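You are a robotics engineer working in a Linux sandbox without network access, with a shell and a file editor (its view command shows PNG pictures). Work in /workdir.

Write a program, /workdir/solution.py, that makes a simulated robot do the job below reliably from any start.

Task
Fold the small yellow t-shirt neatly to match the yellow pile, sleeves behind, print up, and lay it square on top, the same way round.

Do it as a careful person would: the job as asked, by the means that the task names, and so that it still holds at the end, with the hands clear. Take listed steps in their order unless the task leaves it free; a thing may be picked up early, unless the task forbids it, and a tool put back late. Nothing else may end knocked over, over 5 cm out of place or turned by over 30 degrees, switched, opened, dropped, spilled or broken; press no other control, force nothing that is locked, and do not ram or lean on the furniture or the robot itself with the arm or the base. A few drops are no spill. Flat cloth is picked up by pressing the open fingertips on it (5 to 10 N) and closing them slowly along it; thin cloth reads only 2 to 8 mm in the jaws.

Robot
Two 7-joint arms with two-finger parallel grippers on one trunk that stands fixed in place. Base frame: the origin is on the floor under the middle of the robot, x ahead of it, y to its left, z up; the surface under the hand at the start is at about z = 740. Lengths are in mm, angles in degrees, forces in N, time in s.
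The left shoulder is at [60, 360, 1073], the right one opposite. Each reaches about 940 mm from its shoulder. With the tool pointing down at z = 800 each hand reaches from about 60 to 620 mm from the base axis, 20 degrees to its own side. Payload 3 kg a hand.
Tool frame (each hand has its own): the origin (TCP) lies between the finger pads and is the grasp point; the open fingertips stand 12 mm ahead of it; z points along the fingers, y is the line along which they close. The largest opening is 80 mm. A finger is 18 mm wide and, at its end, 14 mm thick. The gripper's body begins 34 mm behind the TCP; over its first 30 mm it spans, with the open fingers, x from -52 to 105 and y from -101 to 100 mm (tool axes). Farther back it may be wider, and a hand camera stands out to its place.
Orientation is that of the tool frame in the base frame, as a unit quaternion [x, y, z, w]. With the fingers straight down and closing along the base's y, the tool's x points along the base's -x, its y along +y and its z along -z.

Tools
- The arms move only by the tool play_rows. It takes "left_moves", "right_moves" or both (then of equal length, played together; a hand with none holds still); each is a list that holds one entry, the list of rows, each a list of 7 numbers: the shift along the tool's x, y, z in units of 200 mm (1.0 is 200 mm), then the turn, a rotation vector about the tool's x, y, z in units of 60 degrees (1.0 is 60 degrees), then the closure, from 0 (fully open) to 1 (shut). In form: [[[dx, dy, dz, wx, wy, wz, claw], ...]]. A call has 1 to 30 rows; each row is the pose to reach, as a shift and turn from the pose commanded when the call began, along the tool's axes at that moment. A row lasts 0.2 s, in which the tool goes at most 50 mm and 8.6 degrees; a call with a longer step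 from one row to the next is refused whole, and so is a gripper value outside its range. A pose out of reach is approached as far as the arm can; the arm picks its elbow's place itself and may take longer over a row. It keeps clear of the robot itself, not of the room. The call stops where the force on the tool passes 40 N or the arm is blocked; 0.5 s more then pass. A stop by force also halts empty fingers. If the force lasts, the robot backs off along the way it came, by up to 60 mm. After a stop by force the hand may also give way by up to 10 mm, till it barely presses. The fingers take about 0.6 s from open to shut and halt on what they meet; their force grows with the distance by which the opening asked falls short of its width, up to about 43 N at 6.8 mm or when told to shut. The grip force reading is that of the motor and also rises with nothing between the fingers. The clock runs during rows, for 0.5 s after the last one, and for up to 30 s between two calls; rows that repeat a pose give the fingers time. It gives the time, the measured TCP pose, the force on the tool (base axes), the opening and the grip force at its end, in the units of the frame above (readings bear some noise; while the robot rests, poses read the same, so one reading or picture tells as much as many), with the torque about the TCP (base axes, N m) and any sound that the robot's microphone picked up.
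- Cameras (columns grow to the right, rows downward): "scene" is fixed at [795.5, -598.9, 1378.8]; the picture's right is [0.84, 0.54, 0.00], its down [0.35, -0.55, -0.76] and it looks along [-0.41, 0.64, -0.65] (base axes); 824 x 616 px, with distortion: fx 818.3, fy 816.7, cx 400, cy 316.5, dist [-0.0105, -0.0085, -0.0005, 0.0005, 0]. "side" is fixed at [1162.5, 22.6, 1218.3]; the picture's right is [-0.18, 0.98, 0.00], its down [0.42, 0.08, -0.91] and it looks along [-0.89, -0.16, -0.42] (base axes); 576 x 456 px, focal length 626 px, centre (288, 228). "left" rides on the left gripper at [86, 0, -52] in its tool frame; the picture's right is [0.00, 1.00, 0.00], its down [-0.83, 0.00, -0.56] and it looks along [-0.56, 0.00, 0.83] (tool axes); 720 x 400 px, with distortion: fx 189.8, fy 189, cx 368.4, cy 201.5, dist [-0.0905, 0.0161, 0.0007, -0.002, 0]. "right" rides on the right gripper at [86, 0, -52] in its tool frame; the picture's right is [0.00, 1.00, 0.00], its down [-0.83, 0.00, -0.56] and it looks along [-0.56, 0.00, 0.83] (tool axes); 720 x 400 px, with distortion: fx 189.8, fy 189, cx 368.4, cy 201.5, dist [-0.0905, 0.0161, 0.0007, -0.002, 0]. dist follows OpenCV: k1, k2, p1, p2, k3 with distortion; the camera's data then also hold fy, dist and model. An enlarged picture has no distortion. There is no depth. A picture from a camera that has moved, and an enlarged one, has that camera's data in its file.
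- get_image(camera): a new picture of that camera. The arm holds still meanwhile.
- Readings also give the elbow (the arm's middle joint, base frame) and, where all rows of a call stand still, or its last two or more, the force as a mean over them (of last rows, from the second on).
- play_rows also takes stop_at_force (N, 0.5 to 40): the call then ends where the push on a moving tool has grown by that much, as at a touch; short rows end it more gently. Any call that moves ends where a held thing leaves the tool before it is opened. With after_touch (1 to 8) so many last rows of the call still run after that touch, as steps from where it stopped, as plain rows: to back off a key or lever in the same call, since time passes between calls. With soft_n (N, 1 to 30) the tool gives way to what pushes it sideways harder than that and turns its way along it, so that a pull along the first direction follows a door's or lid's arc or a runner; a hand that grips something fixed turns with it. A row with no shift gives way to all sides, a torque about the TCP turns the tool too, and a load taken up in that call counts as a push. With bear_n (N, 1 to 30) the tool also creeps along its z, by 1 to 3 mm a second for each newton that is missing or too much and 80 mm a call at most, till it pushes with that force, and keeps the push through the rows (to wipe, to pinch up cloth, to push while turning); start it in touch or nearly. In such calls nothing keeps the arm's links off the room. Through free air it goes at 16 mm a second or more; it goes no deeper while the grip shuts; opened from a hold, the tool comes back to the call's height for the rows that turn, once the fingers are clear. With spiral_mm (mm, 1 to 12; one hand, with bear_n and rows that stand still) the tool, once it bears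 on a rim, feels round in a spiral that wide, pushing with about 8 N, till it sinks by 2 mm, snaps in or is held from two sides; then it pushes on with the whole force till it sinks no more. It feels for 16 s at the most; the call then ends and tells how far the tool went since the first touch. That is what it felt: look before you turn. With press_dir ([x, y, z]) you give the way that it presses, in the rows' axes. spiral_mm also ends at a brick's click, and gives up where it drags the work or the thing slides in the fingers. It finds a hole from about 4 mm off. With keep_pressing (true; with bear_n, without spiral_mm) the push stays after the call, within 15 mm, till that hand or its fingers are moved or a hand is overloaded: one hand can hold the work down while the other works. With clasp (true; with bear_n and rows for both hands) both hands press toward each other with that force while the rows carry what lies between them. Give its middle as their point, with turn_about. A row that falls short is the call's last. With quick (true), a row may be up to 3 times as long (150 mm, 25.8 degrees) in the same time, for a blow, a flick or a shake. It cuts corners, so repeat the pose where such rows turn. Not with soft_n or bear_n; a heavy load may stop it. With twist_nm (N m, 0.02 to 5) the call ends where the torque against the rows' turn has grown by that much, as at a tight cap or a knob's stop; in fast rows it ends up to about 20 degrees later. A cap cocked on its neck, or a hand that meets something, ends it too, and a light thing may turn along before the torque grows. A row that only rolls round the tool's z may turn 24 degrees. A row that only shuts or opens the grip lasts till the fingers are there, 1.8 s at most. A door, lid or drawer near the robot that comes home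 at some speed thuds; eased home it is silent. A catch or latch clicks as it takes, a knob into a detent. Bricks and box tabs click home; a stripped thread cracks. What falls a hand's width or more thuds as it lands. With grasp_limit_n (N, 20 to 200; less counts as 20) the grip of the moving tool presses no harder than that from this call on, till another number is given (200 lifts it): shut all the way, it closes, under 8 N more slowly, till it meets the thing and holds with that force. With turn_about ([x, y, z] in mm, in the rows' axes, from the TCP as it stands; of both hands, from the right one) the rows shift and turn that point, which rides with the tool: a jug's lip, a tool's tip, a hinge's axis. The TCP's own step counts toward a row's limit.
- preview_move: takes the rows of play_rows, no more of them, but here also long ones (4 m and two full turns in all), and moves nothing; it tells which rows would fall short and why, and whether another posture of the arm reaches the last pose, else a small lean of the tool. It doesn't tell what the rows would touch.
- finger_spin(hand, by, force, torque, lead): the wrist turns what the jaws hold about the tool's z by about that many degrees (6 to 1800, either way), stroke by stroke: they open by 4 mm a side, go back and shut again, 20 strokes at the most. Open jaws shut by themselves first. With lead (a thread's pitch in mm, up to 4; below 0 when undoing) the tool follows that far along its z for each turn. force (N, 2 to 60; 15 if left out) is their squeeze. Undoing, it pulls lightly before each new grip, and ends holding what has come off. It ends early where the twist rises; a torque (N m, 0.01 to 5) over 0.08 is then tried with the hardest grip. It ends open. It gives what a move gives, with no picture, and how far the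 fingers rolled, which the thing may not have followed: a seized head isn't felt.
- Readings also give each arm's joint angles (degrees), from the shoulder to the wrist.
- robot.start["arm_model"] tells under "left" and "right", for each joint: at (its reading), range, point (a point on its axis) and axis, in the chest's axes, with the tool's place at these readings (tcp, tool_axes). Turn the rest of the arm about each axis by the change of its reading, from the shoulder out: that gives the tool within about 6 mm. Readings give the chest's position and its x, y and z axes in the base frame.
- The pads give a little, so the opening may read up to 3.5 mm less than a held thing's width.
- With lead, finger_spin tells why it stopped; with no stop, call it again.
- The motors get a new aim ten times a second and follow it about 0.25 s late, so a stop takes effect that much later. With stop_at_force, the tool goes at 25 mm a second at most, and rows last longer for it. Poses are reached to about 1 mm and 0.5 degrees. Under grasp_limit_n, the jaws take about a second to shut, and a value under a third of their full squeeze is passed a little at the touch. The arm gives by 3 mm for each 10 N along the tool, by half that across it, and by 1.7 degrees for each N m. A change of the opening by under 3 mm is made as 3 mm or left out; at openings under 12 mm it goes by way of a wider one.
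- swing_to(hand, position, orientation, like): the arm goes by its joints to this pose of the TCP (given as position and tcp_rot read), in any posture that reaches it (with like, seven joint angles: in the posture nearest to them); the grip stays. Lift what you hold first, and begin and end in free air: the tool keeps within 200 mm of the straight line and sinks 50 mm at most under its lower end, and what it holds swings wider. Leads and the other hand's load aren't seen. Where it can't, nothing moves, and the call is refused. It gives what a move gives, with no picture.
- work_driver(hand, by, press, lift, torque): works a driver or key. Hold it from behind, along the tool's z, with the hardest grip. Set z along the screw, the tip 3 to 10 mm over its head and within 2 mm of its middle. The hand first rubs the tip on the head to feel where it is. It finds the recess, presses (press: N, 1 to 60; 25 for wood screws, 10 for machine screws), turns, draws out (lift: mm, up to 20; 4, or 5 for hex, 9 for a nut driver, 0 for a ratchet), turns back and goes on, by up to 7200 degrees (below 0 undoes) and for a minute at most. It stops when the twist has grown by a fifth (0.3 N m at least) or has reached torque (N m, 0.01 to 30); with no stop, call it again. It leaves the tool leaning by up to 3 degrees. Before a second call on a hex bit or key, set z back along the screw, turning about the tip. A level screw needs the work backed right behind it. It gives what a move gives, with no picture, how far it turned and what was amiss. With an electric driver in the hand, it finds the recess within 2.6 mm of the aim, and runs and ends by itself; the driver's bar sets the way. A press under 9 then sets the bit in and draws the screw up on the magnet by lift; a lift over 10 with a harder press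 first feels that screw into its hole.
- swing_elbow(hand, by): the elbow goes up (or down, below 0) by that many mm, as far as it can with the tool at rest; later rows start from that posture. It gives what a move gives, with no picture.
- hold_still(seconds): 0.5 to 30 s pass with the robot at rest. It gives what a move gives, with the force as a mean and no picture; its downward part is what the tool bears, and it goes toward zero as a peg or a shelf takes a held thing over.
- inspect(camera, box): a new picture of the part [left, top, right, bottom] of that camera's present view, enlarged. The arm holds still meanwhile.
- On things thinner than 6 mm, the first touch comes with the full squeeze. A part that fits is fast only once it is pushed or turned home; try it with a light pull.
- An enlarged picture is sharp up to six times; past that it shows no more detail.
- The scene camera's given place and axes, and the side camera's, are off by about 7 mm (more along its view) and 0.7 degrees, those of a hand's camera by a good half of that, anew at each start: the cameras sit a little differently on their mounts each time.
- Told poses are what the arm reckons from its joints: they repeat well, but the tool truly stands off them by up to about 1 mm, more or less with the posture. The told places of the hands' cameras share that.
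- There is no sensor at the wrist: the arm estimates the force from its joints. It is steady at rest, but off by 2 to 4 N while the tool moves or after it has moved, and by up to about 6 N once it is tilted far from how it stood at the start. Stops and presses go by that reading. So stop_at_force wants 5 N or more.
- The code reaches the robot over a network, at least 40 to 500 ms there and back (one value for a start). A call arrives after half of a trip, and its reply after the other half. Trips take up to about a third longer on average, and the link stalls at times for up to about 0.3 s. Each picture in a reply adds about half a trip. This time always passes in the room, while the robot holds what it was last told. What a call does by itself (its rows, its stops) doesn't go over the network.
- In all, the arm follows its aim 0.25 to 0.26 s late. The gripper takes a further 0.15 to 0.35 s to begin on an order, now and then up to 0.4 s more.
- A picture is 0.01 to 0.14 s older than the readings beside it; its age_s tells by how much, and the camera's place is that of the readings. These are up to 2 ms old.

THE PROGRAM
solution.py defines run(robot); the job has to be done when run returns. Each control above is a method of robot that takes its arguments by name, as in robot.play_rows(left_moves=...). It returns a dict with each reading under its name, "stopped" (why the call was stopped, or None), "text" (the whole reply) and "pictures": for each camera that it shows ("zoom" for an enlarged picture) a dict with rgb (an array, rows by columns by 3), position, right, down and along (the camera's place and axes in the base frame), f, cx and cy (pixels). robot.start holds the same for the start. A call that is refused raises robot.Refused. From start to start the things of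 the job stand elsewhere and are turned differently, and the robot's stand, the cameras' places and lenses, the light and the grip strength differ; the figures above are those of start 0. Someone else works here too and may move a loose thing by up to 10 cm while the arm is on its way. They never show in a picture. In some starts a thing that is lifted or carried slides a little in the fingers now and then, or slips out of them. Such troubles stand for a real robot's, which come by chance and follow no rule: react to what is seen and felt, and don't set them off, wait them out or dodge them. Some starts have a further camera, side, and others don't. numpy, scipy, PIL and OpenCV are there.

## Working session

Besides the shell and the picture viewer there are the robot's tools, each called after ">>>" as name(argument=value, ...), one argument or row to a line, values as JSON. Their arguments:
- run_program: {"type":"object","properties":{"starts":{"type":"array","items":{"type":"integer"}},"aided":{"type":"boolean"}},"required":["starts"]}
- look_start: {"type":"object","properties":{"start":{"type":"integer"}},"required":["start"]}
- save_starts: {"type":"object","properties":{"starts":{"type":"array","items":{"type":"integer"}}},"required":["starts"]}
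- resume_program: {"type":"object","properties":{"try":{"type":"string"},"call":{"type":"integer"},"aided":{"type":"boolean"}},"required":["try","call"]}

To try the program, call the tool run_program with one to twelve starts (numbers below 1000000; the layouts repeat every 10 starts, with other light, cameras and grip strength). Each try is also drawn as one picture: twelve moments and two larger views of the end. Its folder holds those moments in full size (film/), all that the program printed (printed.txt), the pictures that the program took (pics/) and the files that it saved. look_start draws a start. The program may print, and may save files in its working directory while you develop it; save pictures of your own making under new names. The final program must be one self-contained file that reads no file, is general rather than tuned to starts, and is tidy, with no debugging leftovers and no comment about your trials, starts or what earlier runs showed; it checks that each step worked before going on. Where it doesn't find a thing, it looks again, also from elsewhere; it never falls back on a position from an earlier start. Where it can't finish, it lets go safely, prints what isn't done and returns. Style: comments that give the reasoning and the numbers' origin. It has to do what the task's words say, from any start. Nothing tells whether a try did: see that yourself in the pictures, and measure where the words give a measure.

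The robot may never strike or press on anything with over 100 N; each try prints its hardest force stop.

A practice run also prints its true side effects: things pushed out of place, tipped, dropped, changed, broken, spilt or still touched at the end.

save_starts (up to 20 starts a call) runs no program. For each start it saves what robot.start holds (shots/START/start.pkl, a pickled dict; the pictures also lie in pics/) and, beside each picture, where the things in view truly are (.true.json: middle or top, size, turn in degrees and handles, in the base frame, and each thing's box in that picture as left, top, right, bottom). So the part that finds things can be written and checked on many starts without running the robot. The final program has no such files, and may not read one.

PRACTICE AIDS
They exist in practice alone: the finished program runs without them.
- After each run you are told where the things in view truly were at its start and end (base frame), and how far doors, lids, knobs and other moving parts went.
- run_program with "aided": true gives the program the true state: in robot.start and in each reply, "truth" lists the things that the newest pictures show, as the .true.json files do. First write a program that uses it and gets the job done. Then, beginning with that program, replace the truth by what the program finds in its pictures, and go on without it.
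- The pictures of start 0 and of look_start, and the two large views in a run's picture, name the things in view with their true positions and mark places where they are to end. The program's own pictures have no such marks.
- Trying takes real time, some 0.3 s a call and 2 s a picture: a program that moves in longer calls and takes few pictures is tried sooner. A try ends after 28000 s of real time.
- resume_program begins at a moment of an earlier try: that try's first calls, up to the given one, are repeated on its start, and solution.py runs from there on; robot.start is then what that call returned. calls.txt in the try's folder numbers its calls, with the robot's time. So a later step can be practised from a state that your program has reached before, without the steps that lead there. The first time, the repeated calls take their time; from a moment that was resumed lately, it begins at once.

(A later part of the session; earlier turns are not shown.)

```bash
cd /workdir; ls runs | tail -30; cat dev/lib2.py
```

```text
002_start0
003_start0
003_start1
003_start4
003_start7
003_start8
003_start9
004_start0
004_start10
004_start17
004_start19
004_start7
004_start9
005_start0
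006_start7
007_start0
007_start10
007_start17
007_start19
007_start20
007_start27
007_start29
007_start30
007_start37
007_start39
007_start7
007_start9
import numpy as np, cv2, time
from scipy.spatial.transform import Rotation as Rot
from scipy import ndimage as ndi
np.set_printoptions(precision=1, suppress=True, linewidth=200)
_LOG = open('log.txt', 'w')
def log(*a): print(*a, file=_LOG, flush=True)

HANDS = ('left', 'right')
OTHER = dict(left='right', right='left')
SHOULDER = dict(left=np.array([60., 360, 1073]), right=np.array([60., -360, 1073]))
DOWN = np.diag([-1.0, 1.0, -1.0])
TABLE = 740.0
CAM_AT = np.array([86., 0, -52]); CAM_AXES = np.array([[0, 1, 0], [-.826, 0, -.563], [-.563, 0, .826]])
def Rz(a): return Rot.from_euler('z', a, degrees=True).as_matrix()
def Ry(a): return Rot.from_euler('y', a, degrees=True).as_matrix()
def Rx(a): return Rot.from_euler('x', a, degrees=True).as_matrix()
def unit(v): v = np.asarray(v, float); return v / (np.linalg.norm(v) + 1e-9)
def heading(v): return float(np.degrees(np.arctan2(v[1], v[0])))
def along(a): return np.array([np.cos(np.radians(a)), np.sin(np.radians(a))])
def perp(v): return np.array([-v[1], v[0]])
def wrap(a): return (a + 180) % 360 - 180
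def at(xy, h): return np.array([xy[0], xy[1], TABLE + h])
def ori(yaw=0, pitch=0, roll=0):
    """yaw about z; pitch>0 tilts the fingers forward (+x before yaw); roll>0 tilts them to +y."""
    return Rz(yaw) @ Ry(-pitch) @ Rx(roll) @ DOWN
def slack(h, p, R):
    d = np.asarray(p) - 207 * R[:, 2] - SHOULDER[h]; a = d @ R[:, 2]
    return 719 - np.hypot(a, np.sqrt(max(d @ d - a * a, 0)) - 88)
def lean_to_reach(h, p, R, margin=12, most=50):
    """Lean the tool away from the shoulder just as far as the reach needs."""
    out = unit((np.asarray(p) - SHOULDER[h])[:2]); axis = np.array([out[1], -out[0], 0])
    for a in range(0, most + 1, 2):
        Q = Rot.from_rotvec(np.radians(a) * axis).as_matrix() @ R
        if slack(h, p, Q) >= margin: break
    return Q

class Bot:
    """A pose is (position, (yaw, pitch, roll), claw)."""
    def __init__(s, robot):
        s.r = robot; s.last = robot.start; s.p = {}; s.R = {}; s.claw = {}; s.e = {}; s.n = 0
        for h in HANDS:
            s.sync(h); w = s.last[h + '_width']
            s.claw[h] = 1.0 if w < 20 else float(np.clip(1 - w / 80, 0, 1))
            y, p, r = Rot.from_matrix(s.R[h] @ DOWN).as_euler('ZYX', degrees=True)
            phi = heading(s.p[h] - SHOULDER[h]); q7 = s.last[h + '_joint angles'][6]
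            guess = phi + (q7 if h == 'left' else -q7)
            s.e[h] = np.array([guess + wrap(y - guess), -p, r])
    def sync(s, h):
        s.p[h] = np.array(s.last[h + '_position'], float)
        s.R[h] = Rot.from_quat(s.last[h + '_tcp_rot']).as_matrix()
    def rows(s, h, path):
        return [[float(v) for v in (*(s.R[h].T @ (p - s.p[h]) / 200), *(Rot.from_matrix(s.R[h].T @ R).as_rotvec(degrees=True) / 60), np.clip(c, 0, 1))] for p, R, c, e in path]
    def play(s, paths, **kw):
        n = len(next(iter(paths.values())))
        for i in range(0, n, 30):
            t = time.time(); t1 = s.last['t']
            s.last = s.r.play_rows(**{h + '_moves': [s.rows(h, pa[i:i + 30])] for h, pa in paths.items()}, **kw)
            off = False
            for h, pa in paths.items():
                s.p[h], s.R[h], s.claw[h], s.e[h] = pa[i:i + 30][-1]
                miss = np.linalg.norm(s.last[h + '_position'] - s.p[h])
                if s.last['stopped'] or 'bear_n' in kw or miss > 9:
                    if 'bear_n' not in kw: log('  SHORT', h, s.p[h], [l for l in s.last['text'].split('\n') if not l.startswith(('left_','right_','chest','t:'))]); off = True
                    s.sync(h)
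            log('t=%.1f (+%.1f, %d rows) real %.0f' % (s.last['t'], s.last['t'] - t1, min(30, n - i), time.time() - t), s.last['stopped'] or '',
                *[f"{h[0].upper()} {np.round(s.last[h + '_position'], 1)} w{s.last[h + '_width']} F{np.array(s.last[h + '_wrist_force'])}" for h in paths])
            if off: return False
        return True
    def move(s, step=48, turn=8, hold=0, n=None, kw={}, lean=True, **goals):
        """goals: hand=(p,euler,claw) or a list of those (waypoints); None keeps."""
        goals = {h: g if isinstance(g, list) else [g] for h, g in goals.items()}
        cur = {h: (s.p[h], s.e[h], s.claw[h]) for h in goals}
        paths = {h: [] for h in goals}
        K = len(next(iter(goals.values())))
        for k in range(K):
            nxt = {}; m = 1; st = step[k] if isinstance(step, list) else step; nk = n[k] if isinstance(n, list) else n
            for h, g in goals.items():
                g = tuple(g[k]) + (None,) * (3 - len(g[k]))
                p, e, c = (c if v is None else v for v, c in zip(g, cur[h]))
                e = np.array((*np.atleast_1d(e), 0, 0)[:3], float)
                nxt[h] = (np.array(p, float), e, c)
                m = max(m, np.linalg.norm(nxt[h][0] - cur[h][0]) / st, np.linalg.norm(e - cur[h][1]) / turn)
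            m = max(nk or 0, int(np.ceil(m)))
            for h in goals:
                for i in range(1, m + 1):
                    p, e, c = (a + i / m * (b - a) for a, b in zip(cur[h], nxt[h]))
                    paths[h].append((p, lean_to_reach(h, p, ori(*e)) if lean else ori(*e), c, e))
                cur[h] = nxt[h]
        for h in goals: paths[h] += [paths[h][-1]] * hold
        # split the rows that turn too far
        out = {h: [] for h in goals}; prev = {h: (s.p[h], s.R[h], s.claw[h], s.e[h]) for h in goals}
        lim = 25 if kw.get('quick') else 8.4
        for i in range(len(paths[h])):
            w = {h: Rot.from_matrix(prev[h][1].T @ paths[h][i][1]).as_rotvec() for h in goals}
            m = max(1, int(np.ceil(max(np.degrees(np.linalg.norm(v)) for v in w.values()) / lim)))
            for h in goals:
                a, b = prev[h], paths[h][i]
                out[h] += [(a[0] + j / m * (b[0] - a[0]), a[1] @ Rot.from_rotvec(j / m * w[h]).as_matrix(), a[2] + j / m * (b[2] - a[2]), b[3]) for j in range(1, m + 1)]
                prev[h] = b
        return s.play(out, **kw)
    def yaw_for(s, h, xy, yaw, sym=180):
        """The equivalent yaw, within the last joint's range, nearest to the present one."""
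        phi = heading(np.asarray(xy)[:2] - SHOULDER[h][:2]); lo, hi = (-190, 100) if h == 'left' else (-100, 190)
        c = [y for y in yaw + sym * np.arange(-4, 5) if lo <= y - phi <= hi]
        return min(c, key=lambda y: abs(y - s.e[h][0]) + 0.5 * abs(y - phi))
    def zoom(s, h, pts):
        d = (np.asarray(pts, float) - s.p[h] - s.R[h] @ CAM_AT) @ s.R[h] @ CAM_AXES.T
        u = d[:, :2] / np.maximum(d[:, 2:], 30); r2 = np.minimum((u * u).sum(1, keepdims=True), 6)
        u = np.array([368, 201]) + 190 * u * (1 - .09 * r2 + .016 * r2 * r2)
        lo, hi = np.clip(u.min(0), 0, [680, 360]), np.clip(u.max(0), 40, [720, 400])
        r = s.r.inspect(camera=h, box=[int(v) for v in (*lo, *hi)])
        s.T = None
        for th in r.get('truth', []) or []:
            if 'small' in th['name']: s.T = th; log('   truth', th['own_corners'], th['neck'], 'open', th['lies_open'], 'top', th['top_z'])
        return r['pictures']['zoom']
    def save(s, name, rgb):
        s.n += 1; cv2.imwrite('v%02d_%s.jpg' % (s.n, name), np.ascontiguousarray(rgb[..., ::-1]))

def project(p, X):
    d = np.asarray(X, float) - p['position']; z = d @ p['along']; zz = np.maximum(z, 1e-3)
    x = d @ p['right'] / zz; y = d @ p['down'] / zz; ok = z > 1
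    if p.get('dist') is not None:
        k1, k2, p1, p2, k3 = p['dist']; r2 = x * x + y * y; ok = ok & (r2 < 6); g = 1 + r2 * (k1 + r2 * (k2 + r2 * k3))
        x, y = x * g + 2 * p1 * x * y + p2 * (r2 + 2 * x * x), y * g + p1 * (r2 + 2 * y * y) + 2 * p2 * x * y
    return np.where(ok[..., None], np.stack([p['f'] * x + p['cx'], p.get('fy', p['f']) * y + p['cy']], -1), -1e4)
class Top:
    """A picture laid on a level plane; rows run along -x, columns along -y."""
    def __init__(s, pic, centre, half=400, h=3, mm=1.5):
        s.mm = mm; s.o = np.asarray(centre, float)[:2] + half; n = int(2 * half / mm)
        s.XY = s.xy(np.stack(np.mgrid[:n, :n], -1))
        uv = project(pic, np.dstack([s.XY, np.full((n, n), TABLE + h)])).astype(np.float32)
        s.rgb = cv2.remap(pic['rgb'], uv[..., 0] - .5, uv[..., 1] - .5, cv2.INTER_LINEAR)
        s.draw = s.rgb.copy()
    def xy(s, rc): return s.o - s.mm * np.asarray(rc)
    def px(s, xy): return tuple(int(round(v)) for v in ((s.o - np.asarray(xy)[:2]) / s.mm)[::-1])
    def mark(s, xy, col=(255, 0, 255), r=3): cv2.circle(s.draw, s.px(xy), r, col, -1)
    def line(s, a, b, col=(255, 0, 255)): cv2.line(s.draw, s.px(a), s.px(b), col, 1)
    def yellow(s):
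        r, g, b = np.moveaxis(cv2.GaussianBlur(s.rgb, (0, 0), .8).astype(float), -1, 0); t = r + g + b + 20
        return ((np.minimum(r, g) - b) / t > .19) | (((r - g) / t > .2) & (g > b))
    def shirt(s, pile):
        m = s.yellow(); d = s.XY - pile[0]; u = along(pile[1])
        m &= ~((abs(d @ u) < 135) & (abs(d @ perp(u)) < 112))
        m = ndi.binary_opening(m, iterations=1)
        lab, n = ndi.label(m); m = lab == 1 + np.argmax(np.bincount(lab.ravel())[1:])
        return ndi.binary_fill_holes(m)
    def truth(s, T):
        if T:
            for c, col in zip(T['own_corners'] + [T['neck']], [(255, 0, 0)] * 2 + [(0, 0, 255)] * 2 + [(0, 255, 0)]): s.mark(c, col)

def view(b, h, xy, half=300, height=330, yaw=None, **others):
    yaw = b.e[h][0] if yaw is None else yaw
    R = ori(yaw, -25); p = at(np.asarray(xy)[:2] - 30 * along(yaw), height) - R @ CAM_AT
    b.move(**{h: (p, (yaw, -25), 0)}, **others)
    return snap(b, h, xy, half)
def snap(b, h, xy, half=300):
    pic = b.zoom(h, [at(np.asarray(xy)[:2] + half * along(a), 0) for a in range(0, 360, 30)])
    t = Top(pic, xy, half + 50); t.truth(b.T); return t
def far_tip(top, mask, origin, inset=22):
    P = top.XY[mask]; d = np.linalg.norm(P - origin[:2], axis=1); tip = P[np.argmax(d)]
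    inward = unit(P[np.linalg.norm(P - tip, axis=1) < 45].mean(0) - tip)
    return tip, inward

import os, re
START = int((re.findall(r'start(\d+)', os.getcwd()) or [0])[-1])
def pile_of(robot):
    t = max((t for t in robot.start['truth'] if 'folded' in t['name']), key=lambda t: t['centre'][2])
    return np.array(t['centre'][:2]), t['yaw'] + 90
def pinch(b, spots, opening=55, h0=12.8, pre=None, tries=2):
    """spots: hand -> (xy, euler)."""
    c = 1 - opening / 80
    for k in range(tries):
        b.move(step=[48, 30, 6], **{h: [(at(xy, 90), e, c), (at(xy, h0 + 8),), (at(xy, h0 - k),)] for h, (xy, e) in spots.items()})
        dz = {h: np.clip((b.last[h + '_wrist_force'][2] - 7) * .3, -1.5, 5) for h in spots}
        b.move(n=[1, 3, 1, 2], **{h: [(at(xy, h0 - k + dz[h]),), (at(xy + [.5, 0], h0 - k + dz[h]), None, .85), (None, None, 1), (at(xy, h0 + 15),)] for h, (xy, e) in spots.items()})
        spots = {h: s for h, s in spots.items() if b.last[h + '_width'] < 1.2}
        if not spots: return True
        log('EMPTY', spots)
    return False
HALF = np.array([(0, 0), (-13, 48), (-3, 55), (22, 135), (80, 250), (163, 208), (150, 156), (390, 156), (390, 0)], float)
def dense(poly, step=6):
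    return np.concatenate([np.linspace(a, c, max(2, int(np.linalg.norm(c - a) / step)), endpoint=False) for a, c in zip(poly, np.roll(poly, -1, 0))])
OUTLINE = np.concatenate([HALF, HALF[-2:0:-1] * [1, -1]])
class Frame:
    def __init__(s, o, a): s.o = np.array(o, float); s.a = a; s.u = along(a); s.v = perp(s.u)
    def __call__(s, u, v): return s.o + np.multiply.outer(u, s.u) + np.multiply.outer(v, s.v)
    def inv(s, P): d = np.asarray(P)[..., :2] - s.o; return np.stack([d @ s.u, d @ s.v], -1)
def fit(top, mask, poly, inits):
    from scipy.optimize import least_squares
    sd = (ndi.distance_transform_edt(~mask) - ndi.distance_transform_edt(mask)) * top.mm; D = dense(poly)
    def res(q): return ndi.map_coordinates(sd, ((top.o - Frame(q[:2], q[2])(*D.T)) / top.mm).T, order=1, mode='nearest')
    best = min((least_squares(res, q, loss='soft_l1', f_scale=4) for q in inits), key=lambda r: r.cost)
    F = Frame(best.x[:2], best.x[2]); log('fit', best.x, 'mean', np.abs(best.fun).mean())
    P = F(*poly.T)
    for a, c in zip(P, np.roll(P, -1, 0)): top.line(a, c)
    return F
def extreme(top, mask, near, d, r=60):
    P = top.XY[mask]; P = P[np.linalg.norm(P - near, axis=1) < r]
    return P[np.argmax(P @ d)] if len(P) else np.array(near)
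```

```bash
cd /workdir; cat dev/e5.py; cat dev/mont.py; ls runs/007_start7 runs/007_start7/pics | head -80
```

```text
VAR = dict(zip([0, 7, 9, 10, 17, 19, 20, 27, 29, 30, 37, 39], [
    ('two', 25, 'T1'), ('two', -8, 'T1'), ('sleeve', 25, 'T1'), ('sleeve', -8, 'T1'), ('hem', -8, 'T1'), ('two', 25, 'hang'),
    ('two', -8, 'T2'), ('two', 10, 'hang'), ('hem', 25, 'T1'), ('two', 10, 'T2'), ('two', -20, 'T1'), ('two', 25, 'T2')]))
def run(robot):
    mode, vh, tr = VAR[START]; log(START, mode, vh, tr)
    b = Bot(robot); T = [t for t in robot.start['truth'] if 'small' in t['name']][0]; c = np.array(T['centre'][:2]); pile = pile_of(robot)
    y0 = pile[0][1] + 171
    P = lambda x, y, h: np.array([x, y + y0, TABLE + h])
    b.move(step=[48, 30, 48, 48], right=[(at(c, 150), 0, 0.3), (at(c, 75),), (None, None, 1), (at(c, 330),)], left=[(P(560, 420, 330), 0)] * 4)
    b.move(right=[(P(620, 200, 370),), (P(620, -130, 90),)], left=[(P(560, 500, 400), 0), (P(600, 220, 330), (0, -25))])
    t = snap(b, 'left', P(620, 80, 0)); tip, inw = far_tip(t, t.shirt(pile), b.p['right'])
    g = tip + 22 * inw
    pinch(b, dict(left=(g, b.yaw_for('left', g, heading(inw)))), 65)
    b.move(right=[(None, None, 0), (P(560, -330, 330), (0, -25)), (P(500, -480, 330),), (P(500, -480, 330),), (P(600, -100, 330),)],
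           left=[(None,), (P(620, 100, 350),), (P(600, -30, 600), 0), (P(600, -90, 540),), (P(600, 330, 200),)])
    t = snap(b, 'right', P(620, 50, 0)); tip, inw = far_tip(t, t.shirt(pile), b.p['left'])
    g = tip + 22 * inw
    pinch(b, dict(right=(g, b.yaw_for('right', g, heading(inw)))), 65)
    Y = {h: b.yaw_for(h, (600, 100), 90) for h in HANDS}; Y = dict(left=-60, right=60)
    b.move(left=[(P(700, 340, 340), 0), (P(720, 385, 330),), (P(380, 420, 40),), (None, None, 0), (P(420, 420, 150),), (P(540, 260, 360), (0, -25))],
           right=[(P(700, -80, 340), 0), (P(720, -70, 330),), (P(380, -30, 60),), (None,), (None,), (P(400, -60, 75),)])
    t = snap(b, 'left', P(500, 180, 0), 330); b.save('diag', t.draw); C = np.array(b.T['own_corners'])[:, :2]
    S2 = C[2:][np.argmax(C[2:, 0])]; Q = t.XY[t.yellow()]; inw = unit(Q[np.linalg.norm(Q - S2, axis=1) < 45].mean(0) - S2)
    S2 = extreme(t, t.yellow(), S2, -inw, 30); g = S2 + 22 * inw
    pinch(b, dict(left=(g, b.yaw_for('left', g, heading(inw)))), 60)
    # side lay, toward the robot
    ys, yh = 262, -32
    b.move(left=[(P(600, 200, 300),), (P(700, ys, 540), b.yaw_for('left', (600, 300), 90 - 10)), (P(830, ys, 490),)], right=[(P(450, -40, 250),), (P(700, yh, 445), 35), (P(830, yh, 395),)], hold=2)
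    robot.get_image(camera='scene')
    b.move(step=32, left=[(P(385, ys, 120),), (P(305, ys, 35),), (None, None, .3), (P(285, ys, 110),)], right=[(P(385, yh, 50),), (P(375, yh, 35),), (None, None, .3), (P(365, yh, 110),)])
    mid = P(530, 140, 0)[:2]; park = (P(450, -250, 330), 0)
    t = view(b, 'left', mid, 290, 430, yaw=0, right=park); m = t.shirt(pile)
    F = fit(t, m, OUTLINE, [(*(mid + [0, 200]), -90)]); b.save('flat', t.draw)
    W = 92
    def flap(sg):
        # sg: side (+v or -v)
        out = sg * F.v
        up = extreme(t, m, F(80, sg * 250), unit(out - .3 * F.u)); lo = extreme(t, m, F(163, sg * 208), unit(out + 1.5 * F.u), 45)
        gs = F.inv((up + lo) / 2) - [0, sg * 12]; gh = F.inv(extreme(t, m, F(390, sg * 156), unit(out + F.u))) - [16, sg * 10]
        ends = dict(left=(gs, np.array([gs[0], sg * 2 * W - gs[1]])), right=(gh, np.array([gh[0] - 4, sg * (vh + 10)])))
        log('flap', ends)
        groups = dict(two=[HANDS], sleeve=[('left',), ('right',)], hem=[('right',), ('left',)])[mode]
        for hs in groups:
            if len(hs) == 1:
                o = OTHER[hs[0]]
                if b.p[o][2] < TABLE + 300 or o == 'left': b.move(**{o: park if o == 'right' else (P(450, 480, 330), 0)})
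            Y = {h: b.yaw_for(h, F(*ends[h][0]), F.a) for h in hs}
            pinch(b, {h: (F(*ends[h][0]), Y[h]) for h in hs}, 42)
            G = {}
            for h in hs:
                a, z = ends[h]; r = abs(a[1] - z[1]) / 2; G[h] = []
                for th in (30, 60, 90, 120, 150, 180):
                    k = (1 - np.cos(np.radians(th))) / 2
                    G[h].append((at(F(*(a + k * (z - a))), 20 + 8 * k + .62 * r * np.sin(np.radians(th))),))
                G[h] += [(None, None, .5), (at(F(*(z - [0, sg * 25])), 28),), (at(F(*(z - [0, sg * 30])), 110),)]
            b.move(step=25, **G)
    flap(1); t1 = view(b, 'left', mid, 290, 430, yaw=0, right=park); b.save('flap1', t1.draw)
    flap(-1); t = view(b, 'left', mid, 250, 400, yaw=0, right=park); m = t.shirt(pile)
    STRIP = np.array([(0, 0), (-13, 48), (-3, 55), (8, 92), (390, 78 + vh / 2), (390, -78 - vh / 2), (8, -92), (-3, -55), (-13, -48)], float)
    F = fit(t, m, STRIP, [(*F.o, F.a)]); b.save('strip', t.draw)
    PF = Frame(pile[0], pile[1])
    def both_at_collar(u, op):
        sg = 1 if F.v[0] < 0 else -1
        sp = dict(left=(F(u, sg * 72), (b.yaw_for('left', F.o, F.a + 90, 180), 0)), right=(F(u, -sg * 72), (b.yaw_for('right', F.o, F.a + 90), 0)))
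        sp['left'] = (sp['left'][0], (wrap(F.a + 90), 14)); sp['right'] = (sp['right'][0], (wrap(F.a + 90) + 180, 4))
        b.move(left=(at(sp['left'][0] + [-60, 120], 200), sp['left'][1]), right=(at(sp['right'][0] + [30, -200], 200), sp['right'][1]))
        pinch(b, sp, op, 15)
        return sp
    def carry2(h1, path):
        # turn the pair of hands onto the pile's axes
        c0 = (b.p['left'] + b.p['right'])[:2] / 2; a0 = heading(b.p['left'] - b.p['right']) % 360; a1 = (PF.a + 90) % 360; c1 = PF(path[0][0], 0)
        G = {h: [] for h in HANDS}; e0 = dict(b.e)
        def add(c, a, hh, claw=None):
            for h, sg in (('left', 1), ('right', -1)): G[h].append((at(c + sg * 73 * along(a), hh), (e0[h][0] + a - a0, 12 if a != a0 else e0[h][1]), claw))
        add(c0 + F.u * 120, a0, h1)
        for k in (.25, .5, .75, 1): add(c0 + F.u * 120 + k * (c1 - c0 - F.u * 120), a0 + k * (a1 - a0), h1 + 50 * k)
        b.move(step=35, hold=4, **G); robot.get_image(camera='scene'); robot.get_image(camera='side'); G = {h: [] for h in HANDS}
        for u, hh in path: add(PF(u, 0), a1, hh + 42)
        add(PF(path[-1][0], 0), a1, path[-1][1] + 42, .4); add(PF(path[-1][0] + 5, 0), a1, 150)
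        b.move(step=22, **G)
    if tr == 'hang':
        both_at_collar(22, 50); carry2(410, [(85, 385), (55, 365), (-115, 205), (-60, 150), (30, 75), (88, 28)])
    else:
        g = F(374, 0); b.move(left=(P(450, 480, 330), 0))
        Y = b.yaw_for('right', g, F.a + 90); pinch(b, dict(right=(g, Y)), 48, 14)
        G = []
        for th in (30, 60, 90, 120, 150, 180):
            k = (1 - np.cos(np.radians(th))) / 2; G.append((at(F(374 - k * 335, 0), 20 + 16 * k + 100 * np.sin(np.radians(th))),))
        b.move(step=28, right=G + [(None, None, .5), (at(F(15, 0), 36),), (at(F(10, 0), 120),), park])
        t = view(b, 'left', F(110, 0), 180, 300, yaw=0); b.save('half', t.draw)
        if tr == 'T2':
            both_at_collar(26, 60); carry2(240, [(-140, 205), (-100, 175), (90, 30)])
        else:
            g = F(20, 0); Y = b.yaw_for('left', g, F.a + 90); pinch(b, dict(left=(g, Y)), 64, 16)
            Y1 = Y + wrap(PF.a - F.a - 180)
            b.move(step=35, hold=4, left=[(at(F(140, 0), 240),), (at(PF(-140, 0), 290), Y1)], right=[(P(400, -450, 330),)] * 2); robot.get_image(camera='scene'); robot.get_image(camera='side')
            b.move(step=22, left=[(at(PF(-140, 0), 250),), (at(PF(-100, 0), 217),), (at(PF(90, 0), 72),), (None, None, .4), (at(PF(95, 0), 150),)])
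    t = view(b, 'right', pile[0], 170, 300, yaw=0, left=(P(450, 330, 330), 0)); b.save('end', t.draw)
import sys,cv2,numpy as np,os
def mont(files,out,cols=3,w=640):
    ims=[]
    for f in files:
        im=cv2.imread(f) if isinstance(f,str) else f
        im=cv2.resize(im,(w,int(im.shape[0]*w/im.shape[1])),interpolation=cv2.INTER_AREA if im.shape[1]>w else cv2.INTER_CUBIC)
        if isinstance(f,str): cv2.putText(im,'/'.join(f.split('/')[-3:]).replace('pics/','').replace('.png',''),(4,16),0,0.5,(0,0,255),2)
        ims.append(im)
    rows=[]
    for i in range(0,len(ims),cols):
        r=ims[i:i+cols]; h=max(x.shape[0] for x in r)
        r=[np.pad(x,((0,h-x.shape[0]),(0,0),(0,0))) for x in r]
        r+= [np.zeros((h,w,3),np.uint8)]*(cols-len(r))
        rows.append(np.hstack(r))
    cv2.imwrite(out,np.vstack(rows))
if __name__=='__main__':
    mont(sys.argv[3:],'/workdir/w/m.png',int(sys.argv[1]),int(sys.argv[2]))
runs/007_start7:
calls.txt
film
film.png
log.txt
pics
printed.txt
solution.py
v01_diag.jpg
v02_flat.jpg
v03_flap1.jpg
v04_strip.jpg
v05_half.jpg
v06_end.jpg

runs/007_start7/pics:
000_left.json
000_left.png
000_right.json
000_right.png
000_scene.json
000_scene.png
000_side.json
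000_side.png
005_zoom.json
005_zoom.png
012_zoom.json
012_zoom.png
019_zoom.json
019_zoom.png
025_scene.json
025_scene.png
029_zoom.json
029_zoom.png
037_zoom.json
037_zoom.png
045_zoom.json
045_zoom.png
054_zoom.json
054_zoom.png
059_scene.json
059_scene.png
060_side.json
060_side.png
065_zoom.json
065_zoom.png
```

```bash
cd /workdir; python3 dev/mont.py 6 330 $(for s in 0 7 9 10 17 19; do ls runs/007_start$s/v*.jpg | head -6; n=$(ls runs/007_start$s/v*.jpg | wc -l); for i in $(seq $n 5); do echo runs/007_start$s/film.png; done; done); cp w/m.png w/m1.png; python3 dev/mont.py 6 330 $(for s in 20 27 29 30 37 39; do ls runs/007_start$s/v*.jpg | head -6; n=$(ls runs/007_start$s/v*.jpg | wc -l); for i in $(seq $n 5); do echo runs/007_start$s/film.png; done; done); cp w/m.png w/m2.png
```

```text
(no output)
```

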